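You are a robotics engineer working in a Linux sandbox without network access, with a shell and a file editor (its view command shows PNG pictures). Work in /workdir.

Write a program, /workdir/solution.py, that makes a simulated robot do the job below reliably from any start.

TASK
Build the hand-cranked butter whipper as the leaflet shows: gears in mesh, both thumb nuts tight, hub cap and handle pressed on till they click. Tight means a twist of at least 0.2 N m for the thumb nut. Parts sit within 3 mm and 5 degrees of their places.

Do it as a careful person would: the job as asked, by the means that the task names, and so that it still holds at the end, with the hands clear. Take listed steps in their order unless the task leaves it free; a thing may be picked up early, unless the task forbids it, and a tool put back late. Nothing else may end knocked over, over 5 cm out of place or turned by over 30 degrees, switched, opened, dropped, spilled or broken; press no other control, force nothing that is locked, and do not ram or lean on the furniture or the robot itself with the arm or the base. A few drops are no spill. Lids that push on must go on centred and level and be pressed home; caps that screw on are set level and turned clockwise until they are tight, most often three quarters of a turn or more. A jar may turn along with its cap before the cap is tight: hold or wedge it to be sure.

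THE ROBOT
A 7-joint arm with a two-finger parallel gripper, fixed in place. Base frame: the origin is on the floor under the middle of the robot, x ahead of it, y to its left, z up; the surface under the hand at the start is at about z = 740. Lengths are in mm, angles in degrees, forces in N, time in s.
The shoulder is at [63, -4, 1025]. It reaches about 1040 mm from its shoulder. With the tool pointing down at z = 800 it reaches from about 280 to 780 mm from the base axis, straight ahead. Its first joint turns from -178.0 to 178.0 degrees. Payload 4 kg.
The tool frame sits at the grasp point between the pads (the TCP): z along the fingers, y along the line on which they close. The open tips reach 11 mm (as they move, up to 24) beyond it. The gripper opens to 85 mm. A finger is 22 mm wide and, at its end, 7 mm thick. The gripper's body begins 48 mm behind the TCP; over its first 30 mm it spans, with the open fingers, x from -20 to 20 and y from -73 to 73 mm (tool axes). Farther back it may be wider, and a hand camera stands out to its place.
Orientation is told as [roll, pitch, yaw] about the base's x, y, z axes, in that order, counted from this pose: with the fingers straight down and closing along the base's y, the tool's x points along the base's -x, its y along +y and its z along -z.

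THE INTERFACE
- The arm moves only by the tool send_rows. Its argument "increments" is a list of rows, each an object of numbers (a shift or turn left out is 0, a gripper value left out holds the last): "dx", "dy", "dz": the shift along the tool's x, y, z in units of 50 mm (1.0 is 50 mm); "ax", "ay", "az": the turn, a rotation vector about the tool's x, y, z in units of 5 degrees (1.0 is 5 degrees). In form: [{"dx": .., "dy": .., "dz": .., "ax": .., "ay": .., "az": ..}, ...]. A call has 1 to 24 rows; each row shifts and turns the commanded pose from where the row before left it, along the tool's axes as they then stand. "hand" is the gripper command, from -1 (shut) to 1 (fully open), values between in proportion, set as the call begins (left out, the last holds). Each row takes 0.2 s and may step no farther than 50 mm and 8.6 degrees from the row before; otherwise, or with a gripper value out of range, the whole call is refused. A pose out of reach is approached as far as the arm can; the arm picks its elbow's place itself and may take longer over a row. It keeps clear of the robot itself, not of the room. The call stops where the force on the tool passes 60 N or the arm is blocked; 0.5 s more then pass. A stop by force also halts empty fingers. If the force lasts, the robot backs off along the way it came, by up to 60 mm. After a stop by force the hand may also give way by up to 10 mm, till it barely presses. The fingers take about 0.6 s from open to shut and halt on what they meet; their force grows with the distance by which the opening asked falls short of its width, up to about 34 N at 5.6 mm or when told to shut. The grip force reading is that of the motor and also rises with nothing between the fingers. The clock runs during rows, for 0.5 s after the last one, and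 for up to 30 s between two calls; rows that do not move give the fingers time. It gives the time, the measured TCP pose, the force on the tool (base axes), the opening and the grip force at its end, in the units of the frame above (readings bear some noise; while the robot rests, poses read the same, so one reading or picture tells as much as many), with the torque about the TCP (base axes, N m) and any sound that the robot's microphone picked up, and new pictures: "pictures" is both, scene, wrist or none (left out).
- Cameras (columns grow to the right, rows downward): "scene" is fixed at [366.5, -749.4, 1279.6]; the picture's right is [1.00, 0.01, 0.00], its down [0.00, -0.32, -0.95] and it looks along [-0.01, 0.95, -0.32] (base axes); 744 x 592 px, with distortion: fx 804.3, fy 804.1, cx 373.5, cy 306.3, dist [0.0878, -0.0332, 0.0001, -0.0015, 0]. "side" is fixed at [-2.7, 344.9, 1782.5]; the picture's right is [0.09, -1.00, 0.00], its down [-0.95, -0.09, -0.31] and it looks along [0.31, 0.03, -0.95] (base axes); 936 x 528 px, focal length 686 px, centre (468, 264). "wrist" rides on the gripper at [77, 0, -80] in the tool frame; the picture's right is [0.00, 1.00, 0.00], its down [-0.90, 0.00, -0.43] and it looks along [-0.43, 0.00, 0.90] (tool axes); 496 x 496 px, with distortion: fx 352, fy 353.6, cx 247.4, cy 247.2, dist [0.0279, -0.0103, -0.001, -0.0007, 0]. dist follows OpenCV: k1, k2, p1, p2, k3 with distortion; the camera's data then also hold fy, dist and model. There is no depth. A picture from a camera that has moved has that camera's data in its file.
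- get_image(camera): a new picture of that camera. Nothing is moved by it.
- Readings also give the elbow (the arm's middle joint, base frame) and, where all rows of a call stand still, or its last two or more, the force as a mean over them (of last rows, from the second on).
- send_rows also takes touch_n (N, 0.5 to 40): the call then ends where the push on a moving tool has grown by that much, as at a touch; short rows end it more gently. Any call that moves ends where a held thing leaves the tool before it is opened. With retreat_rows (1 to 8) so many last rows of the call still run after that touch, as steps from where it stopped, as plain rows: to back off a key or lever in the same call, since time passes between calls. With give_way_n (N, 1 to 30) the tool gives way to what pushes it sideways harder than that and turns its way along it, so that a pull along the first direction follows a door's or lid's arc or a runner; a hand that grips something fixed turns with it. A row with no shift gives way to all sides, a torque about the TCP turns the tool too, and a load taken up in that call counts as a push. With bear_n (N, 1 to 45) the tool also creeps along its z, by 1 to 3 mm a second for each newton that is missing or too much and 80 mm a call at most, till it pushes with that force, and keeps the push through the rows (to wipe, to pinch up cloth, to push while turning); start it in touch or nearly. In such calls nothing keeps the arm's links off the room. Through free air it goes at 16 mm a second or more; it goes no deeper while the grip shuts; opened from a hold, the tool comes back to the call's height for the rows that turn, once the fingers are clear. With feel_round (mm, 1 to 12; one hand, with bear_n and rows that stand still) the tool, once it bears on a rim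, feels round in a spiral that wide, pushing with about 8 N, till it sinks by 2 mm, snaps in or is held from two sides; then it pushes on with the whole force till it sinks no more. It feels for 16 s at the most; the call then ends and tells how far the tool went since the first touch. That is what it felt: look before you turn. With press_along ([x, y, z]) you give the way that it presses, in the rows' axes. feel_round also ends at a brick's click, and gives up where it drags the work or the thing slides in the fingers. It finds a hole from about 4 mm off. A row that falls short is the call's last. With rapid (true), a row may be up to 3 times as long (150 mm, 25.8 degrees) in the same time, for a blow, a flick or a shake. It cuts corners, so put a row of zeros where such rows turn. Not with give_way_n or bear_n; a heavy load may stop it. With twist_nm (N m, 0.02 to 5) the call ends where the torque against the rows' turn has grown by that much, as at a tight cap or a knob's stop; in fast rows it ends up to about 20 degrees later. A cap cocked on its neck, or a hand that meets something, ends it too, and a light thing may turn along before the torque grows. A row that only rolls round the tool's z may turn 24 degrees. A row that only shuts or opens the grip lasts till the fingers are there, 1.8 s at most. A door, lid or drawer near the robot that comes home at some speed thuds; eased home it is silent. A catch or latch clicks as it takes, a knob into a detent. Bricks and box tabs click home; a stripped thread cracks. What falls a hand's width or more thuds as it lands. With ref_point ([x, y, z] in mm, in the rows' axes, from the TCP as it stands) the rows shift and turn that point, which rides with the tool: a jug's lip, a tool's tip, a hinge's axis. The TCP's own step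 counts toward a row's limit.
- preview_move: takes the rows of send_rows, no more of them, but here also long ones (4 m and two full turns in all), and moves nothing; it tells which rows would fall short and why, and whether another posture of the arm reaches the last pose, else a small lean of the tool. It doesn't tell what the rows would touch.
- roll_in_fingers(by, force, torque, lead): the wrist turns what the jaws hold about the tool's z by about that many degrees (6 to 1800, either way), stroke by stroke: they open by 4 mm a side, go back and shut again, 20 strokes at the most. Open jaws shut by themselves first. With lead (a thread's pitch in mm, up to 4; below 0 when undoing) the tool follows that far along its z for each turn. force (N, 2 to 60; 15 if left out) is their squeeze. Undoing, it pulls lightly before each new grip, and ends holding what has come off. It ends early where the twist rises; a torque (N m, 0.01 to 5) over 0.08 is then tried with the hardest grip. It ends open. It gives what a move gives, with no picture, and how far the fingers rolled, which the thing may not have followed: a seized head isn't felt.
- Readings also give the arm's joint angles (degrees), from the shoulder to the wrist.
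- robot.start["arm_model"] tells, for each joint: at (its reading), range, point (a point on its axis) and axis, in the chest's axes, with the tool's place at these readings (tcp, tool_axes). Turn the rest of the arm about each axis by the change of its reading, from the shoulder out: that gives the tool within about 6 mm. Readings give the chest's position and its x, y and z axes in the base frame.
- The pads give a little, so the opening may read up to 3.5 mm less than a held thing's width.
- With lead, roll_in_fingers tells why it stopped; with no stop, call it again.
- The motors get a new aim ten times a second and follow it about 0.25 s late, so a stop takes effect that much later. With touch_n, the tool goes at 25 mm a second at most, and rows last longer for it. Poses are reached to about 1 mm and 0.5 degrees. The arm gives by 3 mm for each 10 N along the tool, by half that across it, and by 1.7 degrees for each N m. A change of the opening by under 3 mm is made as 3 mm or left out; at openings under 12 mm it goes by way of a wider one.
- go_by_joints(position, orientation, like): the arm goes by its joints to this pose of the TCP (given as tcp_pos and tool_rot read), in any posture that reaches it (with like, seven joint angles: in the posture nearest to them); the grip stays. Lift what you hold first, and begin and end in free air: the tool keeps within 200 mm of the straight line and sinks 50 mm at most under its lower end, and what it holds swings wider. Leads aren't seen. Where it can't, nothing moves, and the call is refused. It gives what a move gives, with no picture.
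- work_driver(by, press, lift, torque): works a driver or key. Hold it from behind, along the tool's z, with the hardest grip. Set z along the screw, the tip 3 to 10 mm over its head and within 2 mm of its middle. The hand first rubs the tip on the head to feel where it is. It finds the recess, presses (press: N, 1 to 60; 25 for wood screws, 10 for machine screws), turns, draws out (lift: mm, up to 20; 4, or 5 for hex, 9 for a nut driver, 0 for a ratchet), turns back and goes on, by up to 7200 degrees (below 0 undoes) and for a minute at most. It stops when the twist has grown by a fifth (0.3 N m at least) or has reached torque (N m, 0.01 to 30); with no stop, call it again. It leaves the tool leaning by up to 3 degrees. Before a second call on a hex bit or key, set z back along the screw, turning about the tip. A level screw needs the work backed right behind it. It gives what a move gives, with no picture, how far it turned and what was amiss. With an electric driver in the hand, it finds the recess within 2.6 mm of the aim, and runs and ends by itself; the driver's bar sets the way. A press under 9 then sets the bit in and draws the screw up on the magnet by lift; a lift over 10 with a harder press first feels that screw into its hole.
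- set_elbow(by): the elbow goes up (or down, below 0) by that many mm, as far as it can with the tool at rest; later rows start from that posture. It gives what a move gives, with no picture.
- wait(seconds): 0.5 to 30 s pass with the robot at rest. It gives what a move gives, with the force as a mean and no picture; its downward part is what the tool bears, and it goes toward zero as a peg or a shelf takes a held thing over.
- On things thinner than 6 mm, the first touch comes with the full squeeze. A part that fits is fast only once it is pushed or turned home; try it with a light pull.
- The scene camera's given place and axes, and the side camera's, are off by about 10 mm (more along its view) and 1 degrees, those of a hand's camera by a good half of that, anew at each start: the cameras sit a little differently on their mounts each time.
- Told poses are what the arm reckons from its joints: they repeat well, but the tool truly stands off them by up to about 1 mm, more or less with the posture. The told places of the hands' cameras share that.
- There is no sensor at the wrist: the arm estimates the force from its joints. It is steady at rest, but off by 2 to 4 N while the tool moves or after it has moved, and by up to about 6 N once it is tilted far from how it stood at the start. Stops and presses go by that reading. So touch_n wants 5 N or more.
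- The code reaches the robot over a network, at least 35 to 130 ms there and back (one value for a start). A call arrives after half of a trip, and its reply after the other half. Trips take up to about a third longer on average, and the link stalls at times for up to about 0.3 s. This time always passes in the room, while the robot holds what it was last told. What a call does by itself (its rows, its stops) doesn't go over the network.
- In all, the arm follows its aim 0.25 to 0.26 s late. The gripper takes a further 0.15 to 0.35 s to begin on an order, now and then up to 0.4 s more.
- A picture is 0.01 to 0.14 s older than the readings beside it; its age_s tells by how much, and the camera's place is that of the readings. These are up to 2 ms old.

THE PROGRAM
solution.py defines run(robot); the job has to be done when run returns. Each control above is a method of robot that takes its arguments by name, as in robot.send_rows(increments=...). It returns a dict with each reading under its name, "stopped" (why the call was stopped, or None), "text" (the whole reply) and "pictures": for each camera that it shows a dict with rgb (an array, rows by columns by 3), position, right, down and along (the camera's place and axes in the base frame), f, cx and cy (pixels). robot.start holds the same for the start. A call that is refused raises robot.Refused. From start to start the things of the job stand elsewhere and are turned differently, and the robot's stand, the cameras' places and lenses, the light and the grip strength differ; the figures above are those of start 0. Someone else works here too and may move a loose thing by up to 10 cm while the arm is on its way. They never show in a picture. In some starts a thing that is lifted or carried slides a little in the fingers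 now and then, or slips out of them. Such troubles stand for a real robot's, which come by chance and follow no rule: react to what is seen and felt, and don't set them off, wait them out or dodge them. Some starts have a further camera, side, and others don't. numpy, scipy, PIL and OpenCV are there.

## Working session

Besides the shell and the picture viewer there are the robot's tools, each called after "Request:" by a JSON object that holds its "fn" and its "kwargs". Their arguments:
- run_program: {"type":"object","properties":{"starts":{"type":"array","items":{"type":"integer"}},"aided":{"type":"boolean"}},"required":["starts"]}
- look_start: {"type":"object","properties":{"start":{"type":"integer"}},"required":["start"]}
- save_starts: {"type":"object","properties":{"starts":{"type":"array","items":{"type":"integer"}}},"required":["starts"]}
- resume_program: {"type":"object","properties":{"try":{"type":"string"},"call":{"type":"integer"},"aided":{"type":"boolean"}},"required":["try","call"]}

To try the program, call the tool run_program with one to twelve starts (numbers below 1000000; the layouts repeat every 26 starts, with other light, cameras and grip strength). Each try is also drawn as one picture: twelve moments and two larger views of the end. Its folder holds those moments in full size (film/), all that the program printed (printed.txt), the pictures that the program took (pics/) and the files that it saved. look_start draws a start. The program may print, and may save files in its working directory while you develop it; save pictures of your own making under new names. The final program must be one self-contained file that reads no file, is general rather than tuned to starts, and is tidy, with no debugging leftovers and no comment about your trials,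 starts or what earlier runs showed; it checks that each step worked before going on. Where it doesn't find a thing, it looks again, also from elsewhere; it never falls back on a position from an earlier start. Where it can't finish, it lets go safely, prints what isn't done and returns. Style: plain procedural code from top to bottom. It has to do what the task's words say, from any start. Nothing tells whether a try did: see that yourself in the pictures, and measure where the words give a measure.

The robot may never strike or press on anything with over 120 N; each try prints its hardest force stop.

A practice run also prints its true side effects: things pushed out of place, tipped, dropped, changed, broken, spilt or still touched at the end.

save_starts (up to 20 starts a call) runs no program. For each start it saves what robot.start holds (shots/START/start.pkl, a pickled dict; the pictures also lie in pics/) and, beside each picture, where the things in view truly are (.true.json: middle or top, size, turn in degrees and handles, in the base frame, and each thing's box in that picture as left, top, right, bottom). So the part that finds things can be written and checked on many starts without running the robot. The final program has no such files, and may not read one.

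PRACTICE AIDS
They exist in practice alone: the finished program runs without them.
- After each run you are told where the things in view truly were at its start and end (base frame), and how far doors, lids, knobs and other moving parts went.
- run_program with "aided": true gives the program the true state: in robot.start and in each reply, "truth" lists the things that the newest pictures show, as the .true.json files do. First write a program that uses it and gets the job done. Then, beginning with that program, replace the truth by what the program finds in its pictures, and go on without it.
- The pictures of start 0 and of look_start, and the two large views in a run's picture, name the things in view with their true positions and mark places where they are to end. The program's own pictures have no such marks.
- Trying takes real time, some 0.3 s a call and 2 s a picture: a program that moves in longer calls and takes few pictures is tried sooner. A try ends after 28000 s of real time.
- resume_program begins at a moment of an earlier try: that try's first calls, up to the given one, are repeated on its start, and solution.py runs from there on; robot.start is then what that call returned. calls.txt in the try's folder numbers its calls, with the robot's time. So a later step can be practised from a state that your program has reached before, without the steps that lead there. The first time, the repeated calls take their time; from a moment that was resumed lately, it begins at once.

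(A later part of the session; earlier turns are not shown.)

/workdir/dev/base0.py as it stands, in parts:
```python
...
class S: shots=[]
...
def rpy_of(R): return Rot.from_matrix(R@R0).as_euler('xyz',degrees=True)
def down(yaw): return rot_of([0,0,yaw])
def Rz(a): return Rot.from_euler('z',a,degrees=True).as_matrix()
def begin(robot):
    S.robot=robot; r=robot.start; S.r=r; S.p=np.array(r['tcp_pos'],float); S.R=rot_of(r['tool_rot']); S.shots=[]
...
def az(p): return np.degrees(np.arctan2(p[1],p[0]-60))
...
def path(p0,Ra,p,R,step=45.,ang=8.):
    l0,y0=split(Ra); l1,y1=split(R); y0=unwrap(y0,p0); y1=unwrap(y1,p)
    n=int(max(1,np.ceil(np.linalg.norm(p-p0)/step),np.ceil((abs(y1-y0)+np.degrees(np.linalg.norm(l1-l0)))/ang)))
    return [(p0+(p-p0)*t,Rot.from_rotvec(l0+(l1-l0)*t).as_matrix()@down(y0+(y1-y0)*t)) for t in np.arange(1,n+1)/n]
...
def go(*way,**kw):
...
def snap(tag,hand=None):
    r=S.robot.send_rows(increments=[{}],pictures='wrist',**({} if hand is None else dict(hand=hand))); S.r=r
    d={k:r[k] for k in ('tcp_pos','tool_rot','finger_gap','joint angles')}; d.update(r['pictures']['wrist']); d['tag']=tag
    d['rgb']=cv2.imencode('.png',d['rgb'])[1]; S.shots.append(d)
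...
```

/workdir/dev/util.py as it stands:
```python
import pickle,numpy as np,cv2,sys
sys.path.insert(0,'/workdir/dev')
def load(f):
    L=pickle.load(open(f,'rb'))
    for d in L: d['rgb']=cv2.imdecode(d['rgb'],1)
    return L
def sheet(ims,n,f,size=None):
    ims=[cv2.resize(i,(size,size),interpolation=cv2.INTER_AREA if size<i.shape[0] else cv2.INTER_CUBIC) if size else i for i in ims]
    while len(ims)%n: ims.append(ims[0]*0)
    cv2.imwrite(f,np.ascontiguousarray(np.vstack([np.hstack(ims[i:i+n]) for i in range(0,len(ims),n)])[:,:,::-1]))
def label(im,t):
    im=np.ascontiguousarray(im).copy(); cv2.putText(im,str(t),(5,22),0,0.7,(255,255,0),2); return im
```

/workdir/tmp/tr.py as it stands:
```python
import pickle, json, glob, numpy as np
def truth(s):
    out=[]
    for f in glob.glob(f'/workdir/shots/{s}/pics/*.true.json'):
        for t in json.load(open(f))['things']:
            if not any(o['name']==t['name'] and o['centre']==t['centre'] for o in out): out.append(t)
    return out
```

View /workdir/tmp/a.jpg

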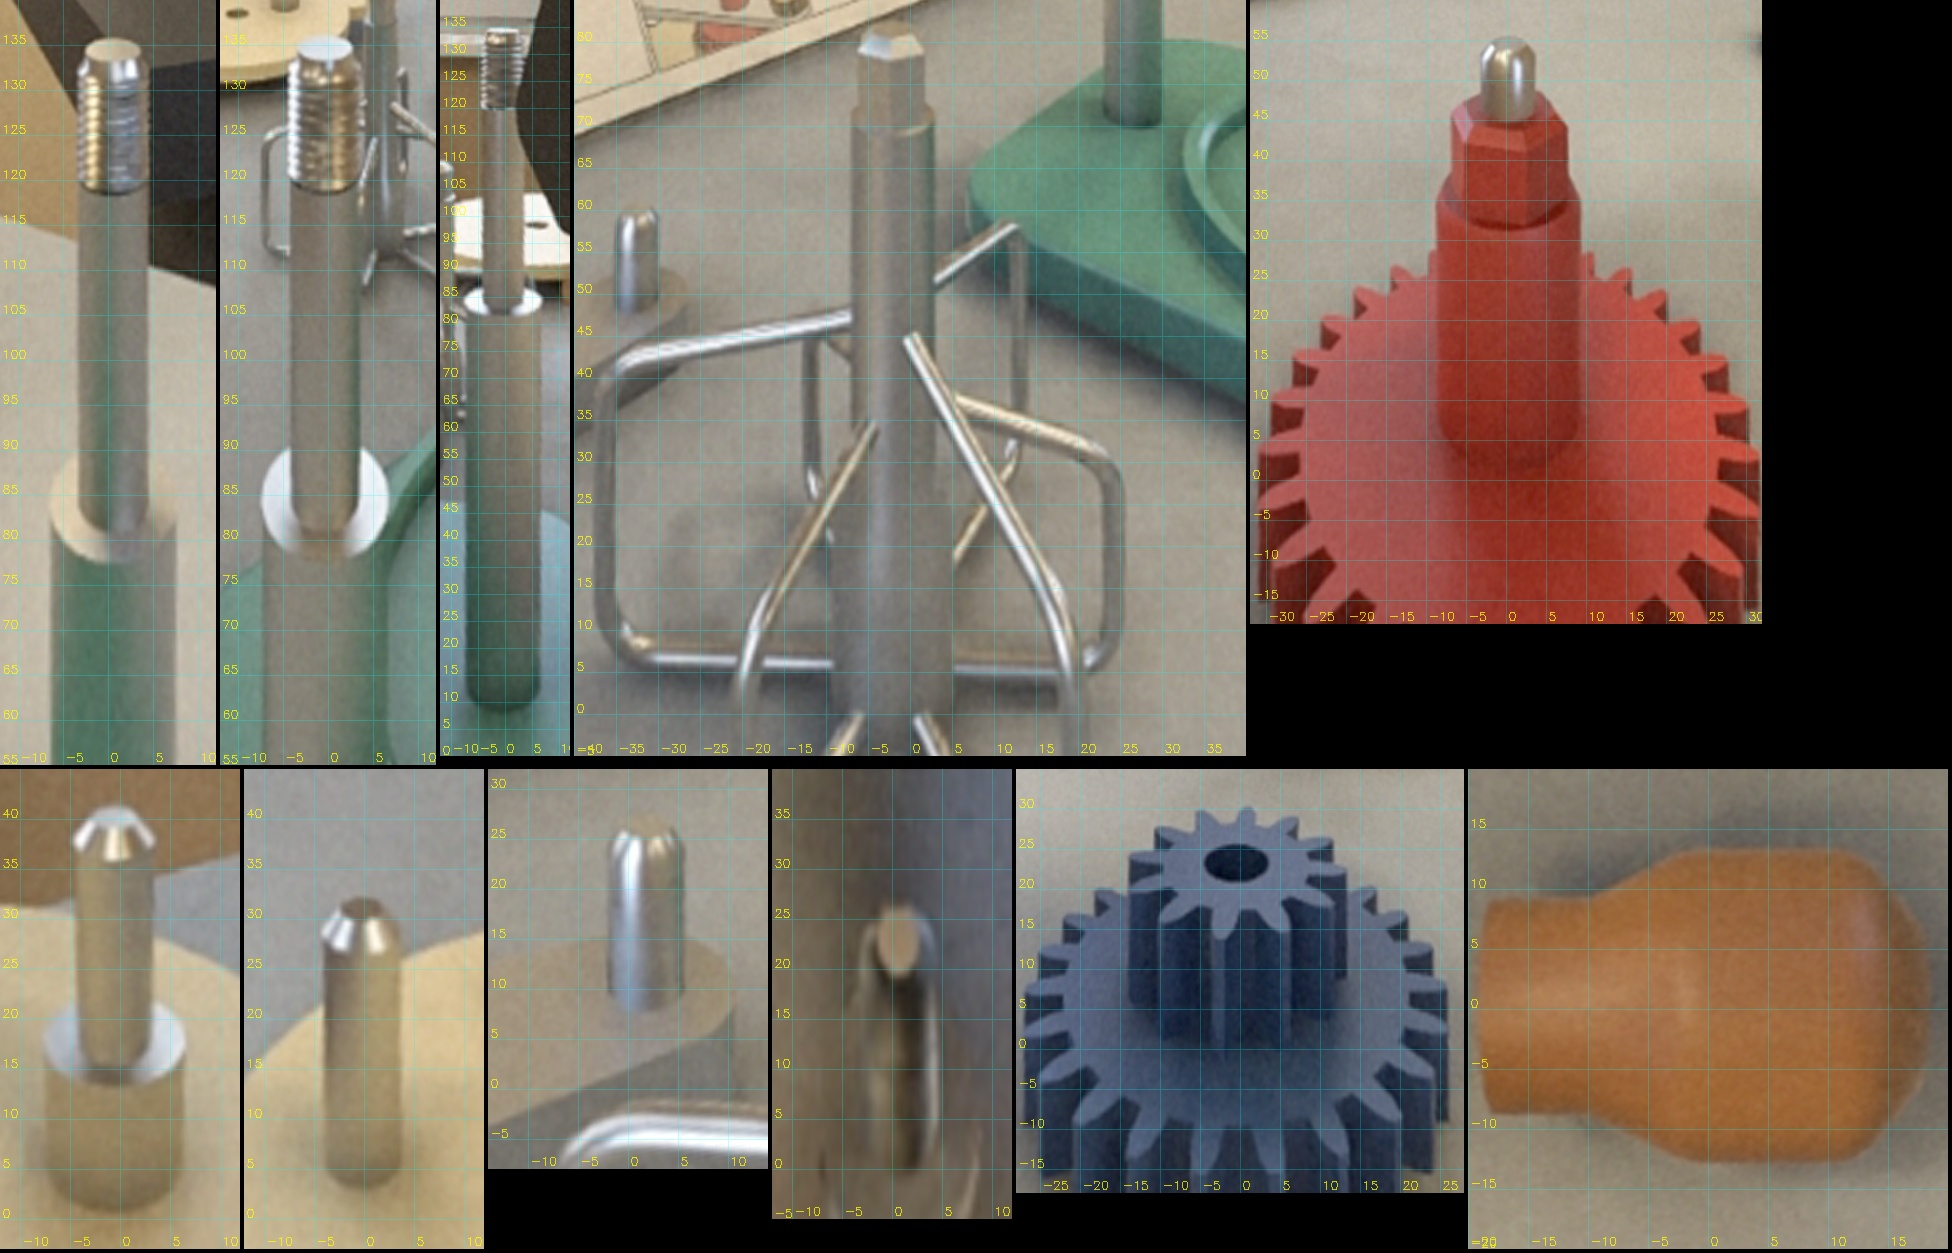

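```bash
cd /workdir; cat > dev/plot.py <<'E'
import sys; sys.path.insert(0,'/workdir/tmp'); sys.path.insert(0,'/workdir/dev')
from tr import *; from util import *
ims=[]
for s in range(26):
    T=truth(s); b=[t for t in T if t['name']=='whipper base'][0]; c=np.array(b['centre'][:2]); a=np.radians(b['yaw']); u=np.array([np.cos(a),np.sin(a)])
    far=max(np.linalg.norm(c+k*68*u-[60,0]) for k in (1,-1))
    print(s,'base r %.0f far post %.0f'%(np.linalg.norm(c-[60,0]),far),[(t['name'][:12],int(np.hypot(t['centre'][0]-60,t['centre'][1]))) for t in T if np.hypot(t['centre'][0]-60,t['centre'][1])>700 and 'rest' not in t['name']],[t['tilt'] for t in T if t['name']=='geared lid'])
E
python3 dev/plot.py
cat dev/base0.py > solution.py; cat >> solution.py <<'E'
def run(robot):
    begin(robot)
    c=np.array([380,609,740.]); u=Rz(-133)[:,0]; p=c+68*u
    R=down(-133-90)
    def say(t):
        r=robot.wait(seconds=0.6); print(t,r['tcp_pos'],r['tool_rot'],r['contact_force'],r['ft_torque'],r['finger_gap'],r['grasp_force'])
    R=down(-133)
    go((p+[0,0,220],R),hand=-0.3); snap('a'); go((p+[0,0,112],R)); say('open')
    robot.send_rows(increments=[{}],hand=-1); say('shut')
    for h in (3,6,12,20):
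        go((p+[0,0,112+h],R)); say('up%d'%h)
    robot.get_image(camera='scene')
    go((p+[0,0,112],R)); say('down')
    for d in (10,20,40,60):
        go((p+[0,0,112]+u*d,R)); say('drag%d'%d)
    robot.send_rows(increments=[{}],hand=-0.3); go((S.p+[0,0,100],R))
E
```

```text
0 base r 598 far post 664 [('geared lid', 771), ('crank arm', 752)] [0]
1 base r 574 far post 638 [('geared lid', 755)] [0]
2 base r 555 far post 563 [('bridge bar', 738)] [0]
3 base r 590 far post 610 [('geared lid', 730)] [0]
4 base r 669 far post 712 [('geared lid', 749), ('wire beater', 834), ('red crank ge', 737), ('crank arm', 717), ('black spacer', 765)] [0]
5 base r 660 far post 687 [('geared lid', 840), ('crank arm', 766)] [0]
6 base r 582 far post 610 [('geared lid', 745), ('wire beater', 730)] [0]
7 base r 546 far post 612 [('geared lid', 752), ('wire beater', 733), ('brass pinion', 706), ('black spacer', 700), ('thumb nut', 706)] [0]
8 base r 617 far post 651 [('geared lid', 704), ('wire beater', 733), ('blue double ', 704)] [0]
9 base r 645 far post 713 [('geared lid', 752), ('bridge bar', 702), ('wire beater', 700), ('red crank ge', 726), ('thumb nut', 796)] [0]
10 base r 596 far post 633 [('geared lid', 775), ('wire beater', 705), ('blue double ', 703), ('black spacer', 719)] [7]
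11 base r 565 far post 586 [('geared lid', 781), ('bridge bar', 723), ('wooden crank', 728)] [0]
12 base r 578 far post 624 [('geared lid', 850), ('wire beater', 718)] [0]
13 base r 521 far post 540 [('geared lid', 731), ('black hub ca', 756)] [0]
14 base r 673 far post 737 [('geared lid', 707), ('wire beater', 793), ('black hub ca', 734)] [0]
15 base r 566 far post 633 [('black spacer', 705)] [5]
16 base r 604 far post 624 [('geared lid', 789), ('wire beater', 746), ('red crank ge', 722), ('wooden crank', 771)] [0]
17 base r 539 far post 568 [('geared lid', 782)] [0]
18 base r 652 far post 706 [('geared lid', 822), ('wire beater', 746), ('thumb nut', 708)] [0]
19 base r 526 far post 555 [] [8]
20 base r 615 far post 631 [('geared lid', 848), ('bridge bar', 701), ('wire beater', 772)] [6]
21 base r 606 far post 640 [('geared lid', 768), ('wire beater', 767), ('wooden crank', 721)] [0]
22 base r 688 far post 754 [('geared lid', 761), ('bridge bar', 761)] [0]
23 base r 552 far post 617 [('bridge bar', 753)] [0]
24 base r 655 far post 704 [('bridge bar', 740), ('red crank ge', 711), ('crank arm', 792), ('black spacer', 739)] [0]
25 base r 685 far post 695 [('geared lid', 859), ('red crank ge', 724), ('crank arm', 817)] [0]
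```

Request:
{"fn": "run_program", "kwargs": {"starts": [22], "aided": true}}

```text
start 22: the program ran to its end; ended at 32 s after 27 calls; force stops 0; side effects: none; picture: runs/007_start22/film.png
truly, at the start (base frame, mm): whipper base middle [380.0, 609.0, 807.0], turned -133.0 degrees; whipper bowl middle [91.0, 632.0, 775.0], turned 40.0 degrees; geared lid middle [216.0, 745.0, 772.0], turned -131.0 degrees; bridge bar middle [731.0, 360.0, 755.0], turned 27.0 degrees; wire beater middle [183.0, 559.0, 780.0], turned 33.0 degrees; brass pinion middle [379.0, 405.0, 745.0], turned 172.0 degrees; blue double gear middle [332.0, 350.0, 751.0], turned -4.0 degrees; red crank gear middle [554.0, 431.0, 767.0], turned -123.0 degrees; crank arm middle [538.0, 253.0, 753.0], turned -53.0 degrees; black spacer sleeve middle [288.0, 427.0, 753.0], turned 25.0 degrees; black spacer sleeve middle [644.0, 288.0, 753.0], turned -57.0 degrees; thumb nut middle [416.0, 277.0, 746.0], turned 111.0 degrees; thumb nut middle [541.0, 138.0, 746.0], turned -70.0 degrees; black hub cap middle [330.0, 480.0, 746.0], turned -118.0 degrees; wooden crank handle middle [412.0, 474.0, 753.0], turned -133.0 degrees; lid rest middle [220.0, 729.0, 746.0], turned -34.0 degrees
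truly, at the end (base frame, mm): whipper base middle [340.0, 566.0, 807.0], turned -133.0 degrees; whipper bowl middle [91.0, 632.0, 775.0], turned 40.0 degrees; geared lid middle [216.0, 745.0, 772.0], turned -131.0 degrees; bridge bar middle [731.0, 360.0, 755.0], turned 27.0 degrees; wire beater middle [183.0, 559.0, 780.0], turned 33.0 degrees; brass pinion middle [379.0, 405.0, 745.0], turned 172.0 degrees; blue double gear middle [332.0, 350.0, 751.0], turned -4.0 degrees; red crank gear middle [554.0, 431.0, 767.0], turned -123.0 degrees; crank arm middle [538.0, 253.0, 753.0], turned -53.0 degrees; black spacer sleeve middle [288.0, 427.0, 753.0], turned 25.0 degrees; black spacer sleeve middle [644.0, 288.0, 753.0], turned -57.0 degrees; thumb nut middle [416.0, 277.0, 746.0], turned 111.0 degrees; thumb nut middle [541.0, 138.0, 746.0], turned -70.0 degrees; black hub cap middle [325.0, 462.0, 746.0], turned -100.0 degrees; wooden crank handle middle [412.0, 474.0, 753.0], turned -133.0 degrees; lid rest middle [220.0, 729.0, 746.0], turned -34.0 degrees
open [334.3, 559.5, 851.9] [-0.1, -0.1, -133.0] [-1.2, -1.4, 1.3] [0.04, -0.14, 0.09] 30.0 0.0
shut [333.3, 560.0, 851.8] [-0.1, -0.1, -133.0] [-2.0, -0.1, 1.0] [0.14, 0.0, 0.06] 7.6 41.6
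up3 [333.3, 560.0, 851.8] [-0.1, 0.0, -133.0] [0.0, 2.4, -3.8] [0.23, 0.03, 0.06] 7.6 41.5
SHORT [334. 559. 858.] [334.1, 558.7, 851.9] None [75.3, 53.7, 26.7, 61.1, -22.7, 70.1, -3.5]
up6 [334.3, 558.4, 851.9] [0.0, -0.2, -133.0] [0.4, 1.4, -8.0] [0.17, 0.0, 0.1] 7.6 41.7
up12 [334.7, 559.9, 864.8] [0.0, -0.1, -133.1] [1.1, 1.5, -11.6] [-0.07, -0.11, 0.0] 7.6 41.7
up20 [333.8, 559.2, 877.0] [-0.1, -0.2, -133.0] [-0.4, -0.4, -9.0] [0.12, 0.07, -0.04] 7.6 42.0
SHORT [334. 559. 852.] [330.7, 559.1, 860.2] None [75.4, 52.8, 26.3, 61.1, -22.2, 70.6, -3.9]
down [330.8, 559.2, 860.3] [-0.2, -0.1, -132.8] [-4.8, -3.8, -3.3] [-0.1, 0.17, 0.03] 7.6 41.8
drag10 [327.9, 553.7, 852.2] [-0.2, 0.3, -132.8] [-3.8, 1.2, -4.6] [0.07, -0.16, 0.05] 7.6 41.7
SHORT [320. 545. 852.] [325.5, 546.9, 852.4] None [76.6, 50.8, 26.3, 67.1, -21.8, 65.7, -3.3]
drag20 [325.3, 546.7, 852.4] [0.1, 0.8, -133.0] [0.3, 2.0, -6.5] [0.06, -0.12, -0.08] 7.6 42.5
drag40 [307.4, 530.2, 852.7] [0.0, 0.0, -133.2] [3.8, 3.5, -6.1] [0.05, 0.05, 0.0] 7.6 42.3
drag60 [293.4, 516.0, 852.4] [0.0, -0.1, -133.2] [4.1, 3.4, -5.8] [0.15, 0.01, 0.12] 7.6 41.2
```

```bash
cd /workdir; cat dev/base0.py > solution.py; cat >> solution.py <<'E'
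def lean_pose(a,r,z,lean,rel=-180):
    u=Rz(a)[:,0]; R=Rot.from_rotvec(-Rz(a)[:,1]*lean,degrees=True).as_matrix()@down(a+rel)
    return np.array([60,0,0])+u*r+[0,0,z],R
def run(robot):
    begin(robot); things=[]
    def keep(r):
        for t in r.get('truth',[]):
            if not any(o['name']==t['name'] and o['centre']==t['centre'] for o in things): things.append(t)
    keep(robot.start); first=list(things)
    b=[t for t in things if t['name']=='whipper base'][0]; c=np.array(b['centre']); a0=az(c)
    offs=[-60,-40,-20,0,20,40]
    if az(S.p)>a0: offs=offs[::-1]
    go((np.array([S.p[0],S.p[1],1090]),S.R))
    p,R=lean_pose(a0+offs[0],585,1085,25)
    r=robot.go_by_joints(position=p.tolist(),orientation=rpy_of(R).tolist(),like=[a0+offs[0],20,0,70,0,65,0]); S.p,S.R=p,R
    js=[r['joint angles']]
    for o in offs:
        go(lean_pose(a0+o,585,1085,25)); snap('survey'); keep(S.r)
    b=[t for t in things if t['name']=='whipper base'][-1]; c=np.array(b['centre']); a0=az(c)
    rr=min(np.hypot(c[0]-60,c[1]),660)
    go(lean_pose(a0,rr-20,1040,10,-100))
    for rel,h in ((-50,1),(-137,0.3),(-223,-0.5),(-310,1)):
        go(lean_pose(a0,rr,945,0,rel),hand=h); snap('cal'); js.append(S.r['joint angles']); keep(S.r)
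    go(lean_pose(a0,rr-30,930,28,-180)); snap('lean')
    pickle.dump(dict(shots=S.shots,truth=things,first=first),open('data.pkl','wb'))
    print(js[0],js[1],js[-1])
E
```

```text
(no output)
```

Request:
{"fn": "run_program", "kwargs": {"starts": [50,35,38], "aided": true}}

```text
start 50: the program ran to its end; ended at 49 s after 25 calls; force stops 0; side effects: none; picture: runs/008_start50/film.png
truly, at the start (base frame, mm): whipper base middle [451.0, 526.0, 807.0], turned 7.0 degrees; whipper bowl middle [196.0, 548.0, 775.0], turned 44.0 degrees; geared lid middle [137.0, 687.0, 772.0], turned 55.0 degrees; bridge bar middle [720.0, 336.0, 755.0], turned 30.0 degrees; wire beater middle [290.0, 627.0, 780.0], turned -94.0 degrees; brass pinion middle [245.0, 445.0, 745.0], turned 51.0 degrees; blue double gear middle [574.0, 211.0, 751.0], turned -137.0 degrees; red crank gear middle [619.0, 440.0, 767.0], turned -20.0 degrees; crank arm middle [299.0, 756.0, 753.0], turned 33.0 degrees; black spacer sleeve middle [445.0, 331.0, 753.0], turned 101.0 degrees; black spacer sleeve middle [682.0, 400.0, 753.0], turned -34.0 degrees; thumb nut middle [451.0, 204.0, 746.0], turned -58.0 degrees; thumb nut middle [567.0, 358.0, 746.0], turned 100.0 degrees; black hub cap middle [566.0, 103.0, 746.0], turned 174.0 degrees; wooden crank handle middle [335.0, 420.0, 753.0], turned 45.0 degrees; copper onion dome middle [647.0, 117.0, 780.0], turned -45.0 degrees
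truly, at the end (base frame, mm): whipper base middle [451.0, 526.0, 807.0], turned 7.0 degrees; whipper bowl middle [196.0, 548.0, 775.0], turned 44.0 degrees; geared lid middle [137.0, 687.0, 772.0], turned 55.0 degrees; bridge bar middle [720.0, 336.0, 755.0], turned 30.0 degrees; wire beater middle [290.0, 627.0, 780.0], turned -94.0 degrees; brass pinion middle [245.0, 445.0, 745.0], turned 51.0 degrees; blue double gear middle [574.0, 211.0, 751.0], turned -137.0 degrees; red crank gear middle [619.0, 440.0, 767.0], turned -20.0 degrees; crank arm middle [299.0, 756.0, 753.0], turned 33.0 degrees; black spacer sleeve middle [445.0, 331.0, 753.0], turned 101.0 degrees; black spacer sleeve middle [682.0, 400.0, 753.0], turned -34.0 degrees; thumb nut middle [451.0, 204.0, 746.0], turned -58.0 degrees; thumb nut middle [567.0, 358.0, 746.0], turned 100.0 degrees; black hub cap middle [566.0, 103.0, 746.0], turned 174.0 degrees; wooden crank handle middle [335.0, 420.0, 753.0], turned 45.0 degrees; whipper leaflet middle [602.0, 708.0, 873.0], turned -45.0 degrees
[-14.7, 20.9, -11.7, 79.2, 5.8, 55.6, -4.3] [41.0, 60.5, -49.0, 37.1, 41.1, 92.7, 115.1] [50.7, 54.5, -8.6, 38.8, 7.0, 86.9, -132.8]

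start 35: the program ran to its end; ended at 47 s after 25 calls; force stops 0; side effects: none; picture: runs/008_start35/film.png
truly, at the start (base frame, mm): whipper base middle [438.0, 523.0, 807.0], turned -128.0 degrees; whipper bowl middle [174.0, 531.0, 775.0], turned 78.0 degrees; geared lid middle [242.0, 730.0, 772.0], turned 51.0 degrees; bridge bar middle [699.0, 293.0, 755.0], turned 44.0 degrees; wire beater middle [354.0, 636.0, 780.0], turned 31.0 degrees; brass pinion middle [631.0, 132.0, 745.0], turned -78.0 degrees; blue double gear middle [571.0, 456.0, 751.0], turned 81.0 degrees; red crank gear middle [658.0, 412.0, 767.0], turned -118.0 degrees; crank arm middle [287.0, 431.0, 753.0], turned -6.0 degrees; black spacer sleeve middle [550.0, 182.0, 753.0], turned 75.0 degrees; black spacer sleeve middle [370.0, 420.0, 753.0], turned -123.0 degrees; thumb nut middle [802.0, 290.0, 746.0], turned -56.0 degrees; thumb nut middle [483.0, 340.0, 746.0], turned 19.0 degrees; black hub cap middle [381.0, 282.0, 746.0], turned 166.0 degrees; wooden crank handle middle [574.0, 287.0, 753.0], turned -135.0 degrees; copper onion dome middle [682.0, 81.0, 780.0], turned -45.0 degrees
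truly, at the end (base frame, mm): whipper base middle [438.0, 523.0, 807.0], turned -128.0 degrees; whipper bowl middle [174.0, 531.0, 775.0], turned 78.0 degrees; geared lid middle [242.0, 730.0, 772.0], turned 51.0 degrees; bridge bar middle [699.0, 293.0, 755.0], turned 44.0 degrees; wire beater middle [354.0, 636.0, 780.0], turned 31.0 degrees; brass pinion middle [631.0, 132.0, 745.0], turned -78.0 degrees; blue double gear middle [571.0, 456.0, 751.0], turned 81.0 degrees; red crank gear middle [658.0, 412.0, 767.0], turned -118.0 degrees; crank arm middle [287.0, 431.0, 753.0], turned -6.0 degrees; black spacer sleeve middle [550.0, 182.0, 753.0], turned 75.0 degrees; black spacer sleeve middle [370.0, 420.0, 753.0], turned -123.0 degrees; thumb nut middle [802.0, 290.0, 746.0], turned -56.0 degrees; thumb nut middle [483.0, 340.0, 746.0], turned 19.0 degrees; black hub cap middle [381.0, 282.0, 746.0], turned 166.0 degrees; wooden crank handle middle [574.0, 287.0, 753.0], turned -135.0 degrees; whipper leaflet middle [666.0, 637.0, 873.0], turned -40.0 degrees
[-7.9, 20.3, -2.7, 79.6, 1.4, 55.3, -0.9] [41.0, 57.7, -44.7, 42.1, 36.4, 89.4, 114.7] [54.5, 52.4, 1.5, 42.5, -1.1, 85.4, -129.4]

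start 38: the program ran to its end; ended at 49 s after 25 calls; force stops 0; side effects: none; picture: runs/008_start38/film.png
truly, at the start (base frame, mm): whipper base middle [500.0, 375.0, 807.0], turned -90.0 degrees; whipper bowl middle [358.0, 608.0, 775.0], turned -101.0 degrees; geared lid middle [541.0, 701.0, 772.0], turned 135.0 degrees; bridge bar middle [532.0, 143.0, 755.0], turned -5.0 degrees; wire beater middle [541.0, 534.0, 780.0], turned 105.0 degrees; brass pinion middle [583.0, 43.0, 745.0], turned 156.0 degrees; blue double gear middle [405.0, 511.0, 751.0], turned -180.0 degrees; red crank gear middle [612.0, 216.0, 767.0], turned 179.0 degrees; crank arm middle [369.0, 242.0, 753.0], turned -78.0 degrees; black spacer sleeve middle [370.0, 387.0, 753.0], turned 36.0 degrees; black spacer sleeve middle [622.0, 308.0, 753.0], turned -50.0 degrees; thumb nut middle [370.0, 152.0, 746.0], turned -17.0 degrees; thumb nut middle [732.0, 111.0, 746.0], turned -157.0 degrees; black hub cap middle [401.0, 102.0, 746.0], turned 68.0 degrees; wooden crank handle middle [370.0, 16.0, 753.0], turned 178.0 degrees; copper onion dome middle [390.0, -75.0, 780.0], turned -90.0 degrees
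truly, at the end (base frame, mm): whipper base middle [500.0, 375.0, 807.0], turned -90.0 degrees; whipper bowl middle [358.0, 608.0, 775.0], turned -101.0 degrees; geared lid middle [541.0, 701.0, 772.0], turned 135.0 degrees; bridge bar middle [532.0, 143.0, 755.0], turned -5.0 degrees; wire beater middle [541.0, 534.0, 780.0], turned 105.0 degrees; brass pinion middle [583.0, 43.0, 745.0], turned 156.0 degrees; blue double gear middle [405.0, 511.0, 751.0], turned -180.0 degrees; red crank gear middle [612.0, 216.0, 767.0], turned 179.0 degrees; crank arm middle [369.0, 242.0, 753.0], turned -78.0 degrees; black spacer sleeve middle [370.0, 387.0, 753.0], turned 36.0 degrees; black spacer sleeve middle [622.0, 308.0, 753.0], turned -50.0 degrees; thumb nut middle [370.0, 152.0, 746.0], turned -17.0 degrees; thumb nut middle [732.0, 111.0, 746.0], turned -157.0 degrees; black hub cap middle [401.0, 102.0, 746.0], turned 68.0 degrees; wooden crank handle middle [370.0, 16.0, 753.0], turned 178.0 degrees; bar rest middle [532.0, 143.0, 746.0], turned -95.0 degrees
[-25.3, 20.5, -8.2, 79.6, 4.1, 55.1, -2.8] [17.8, 50.9, -53.1, 63.8, 38.5, 82.0, 106.0] [43.3, 41.0, 6.2, 65.2, -4.4, 74.0, -127.0]
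```

```bash
cd /workdir; cp solution.py dev/collect.py
```

```text
(no output)
```

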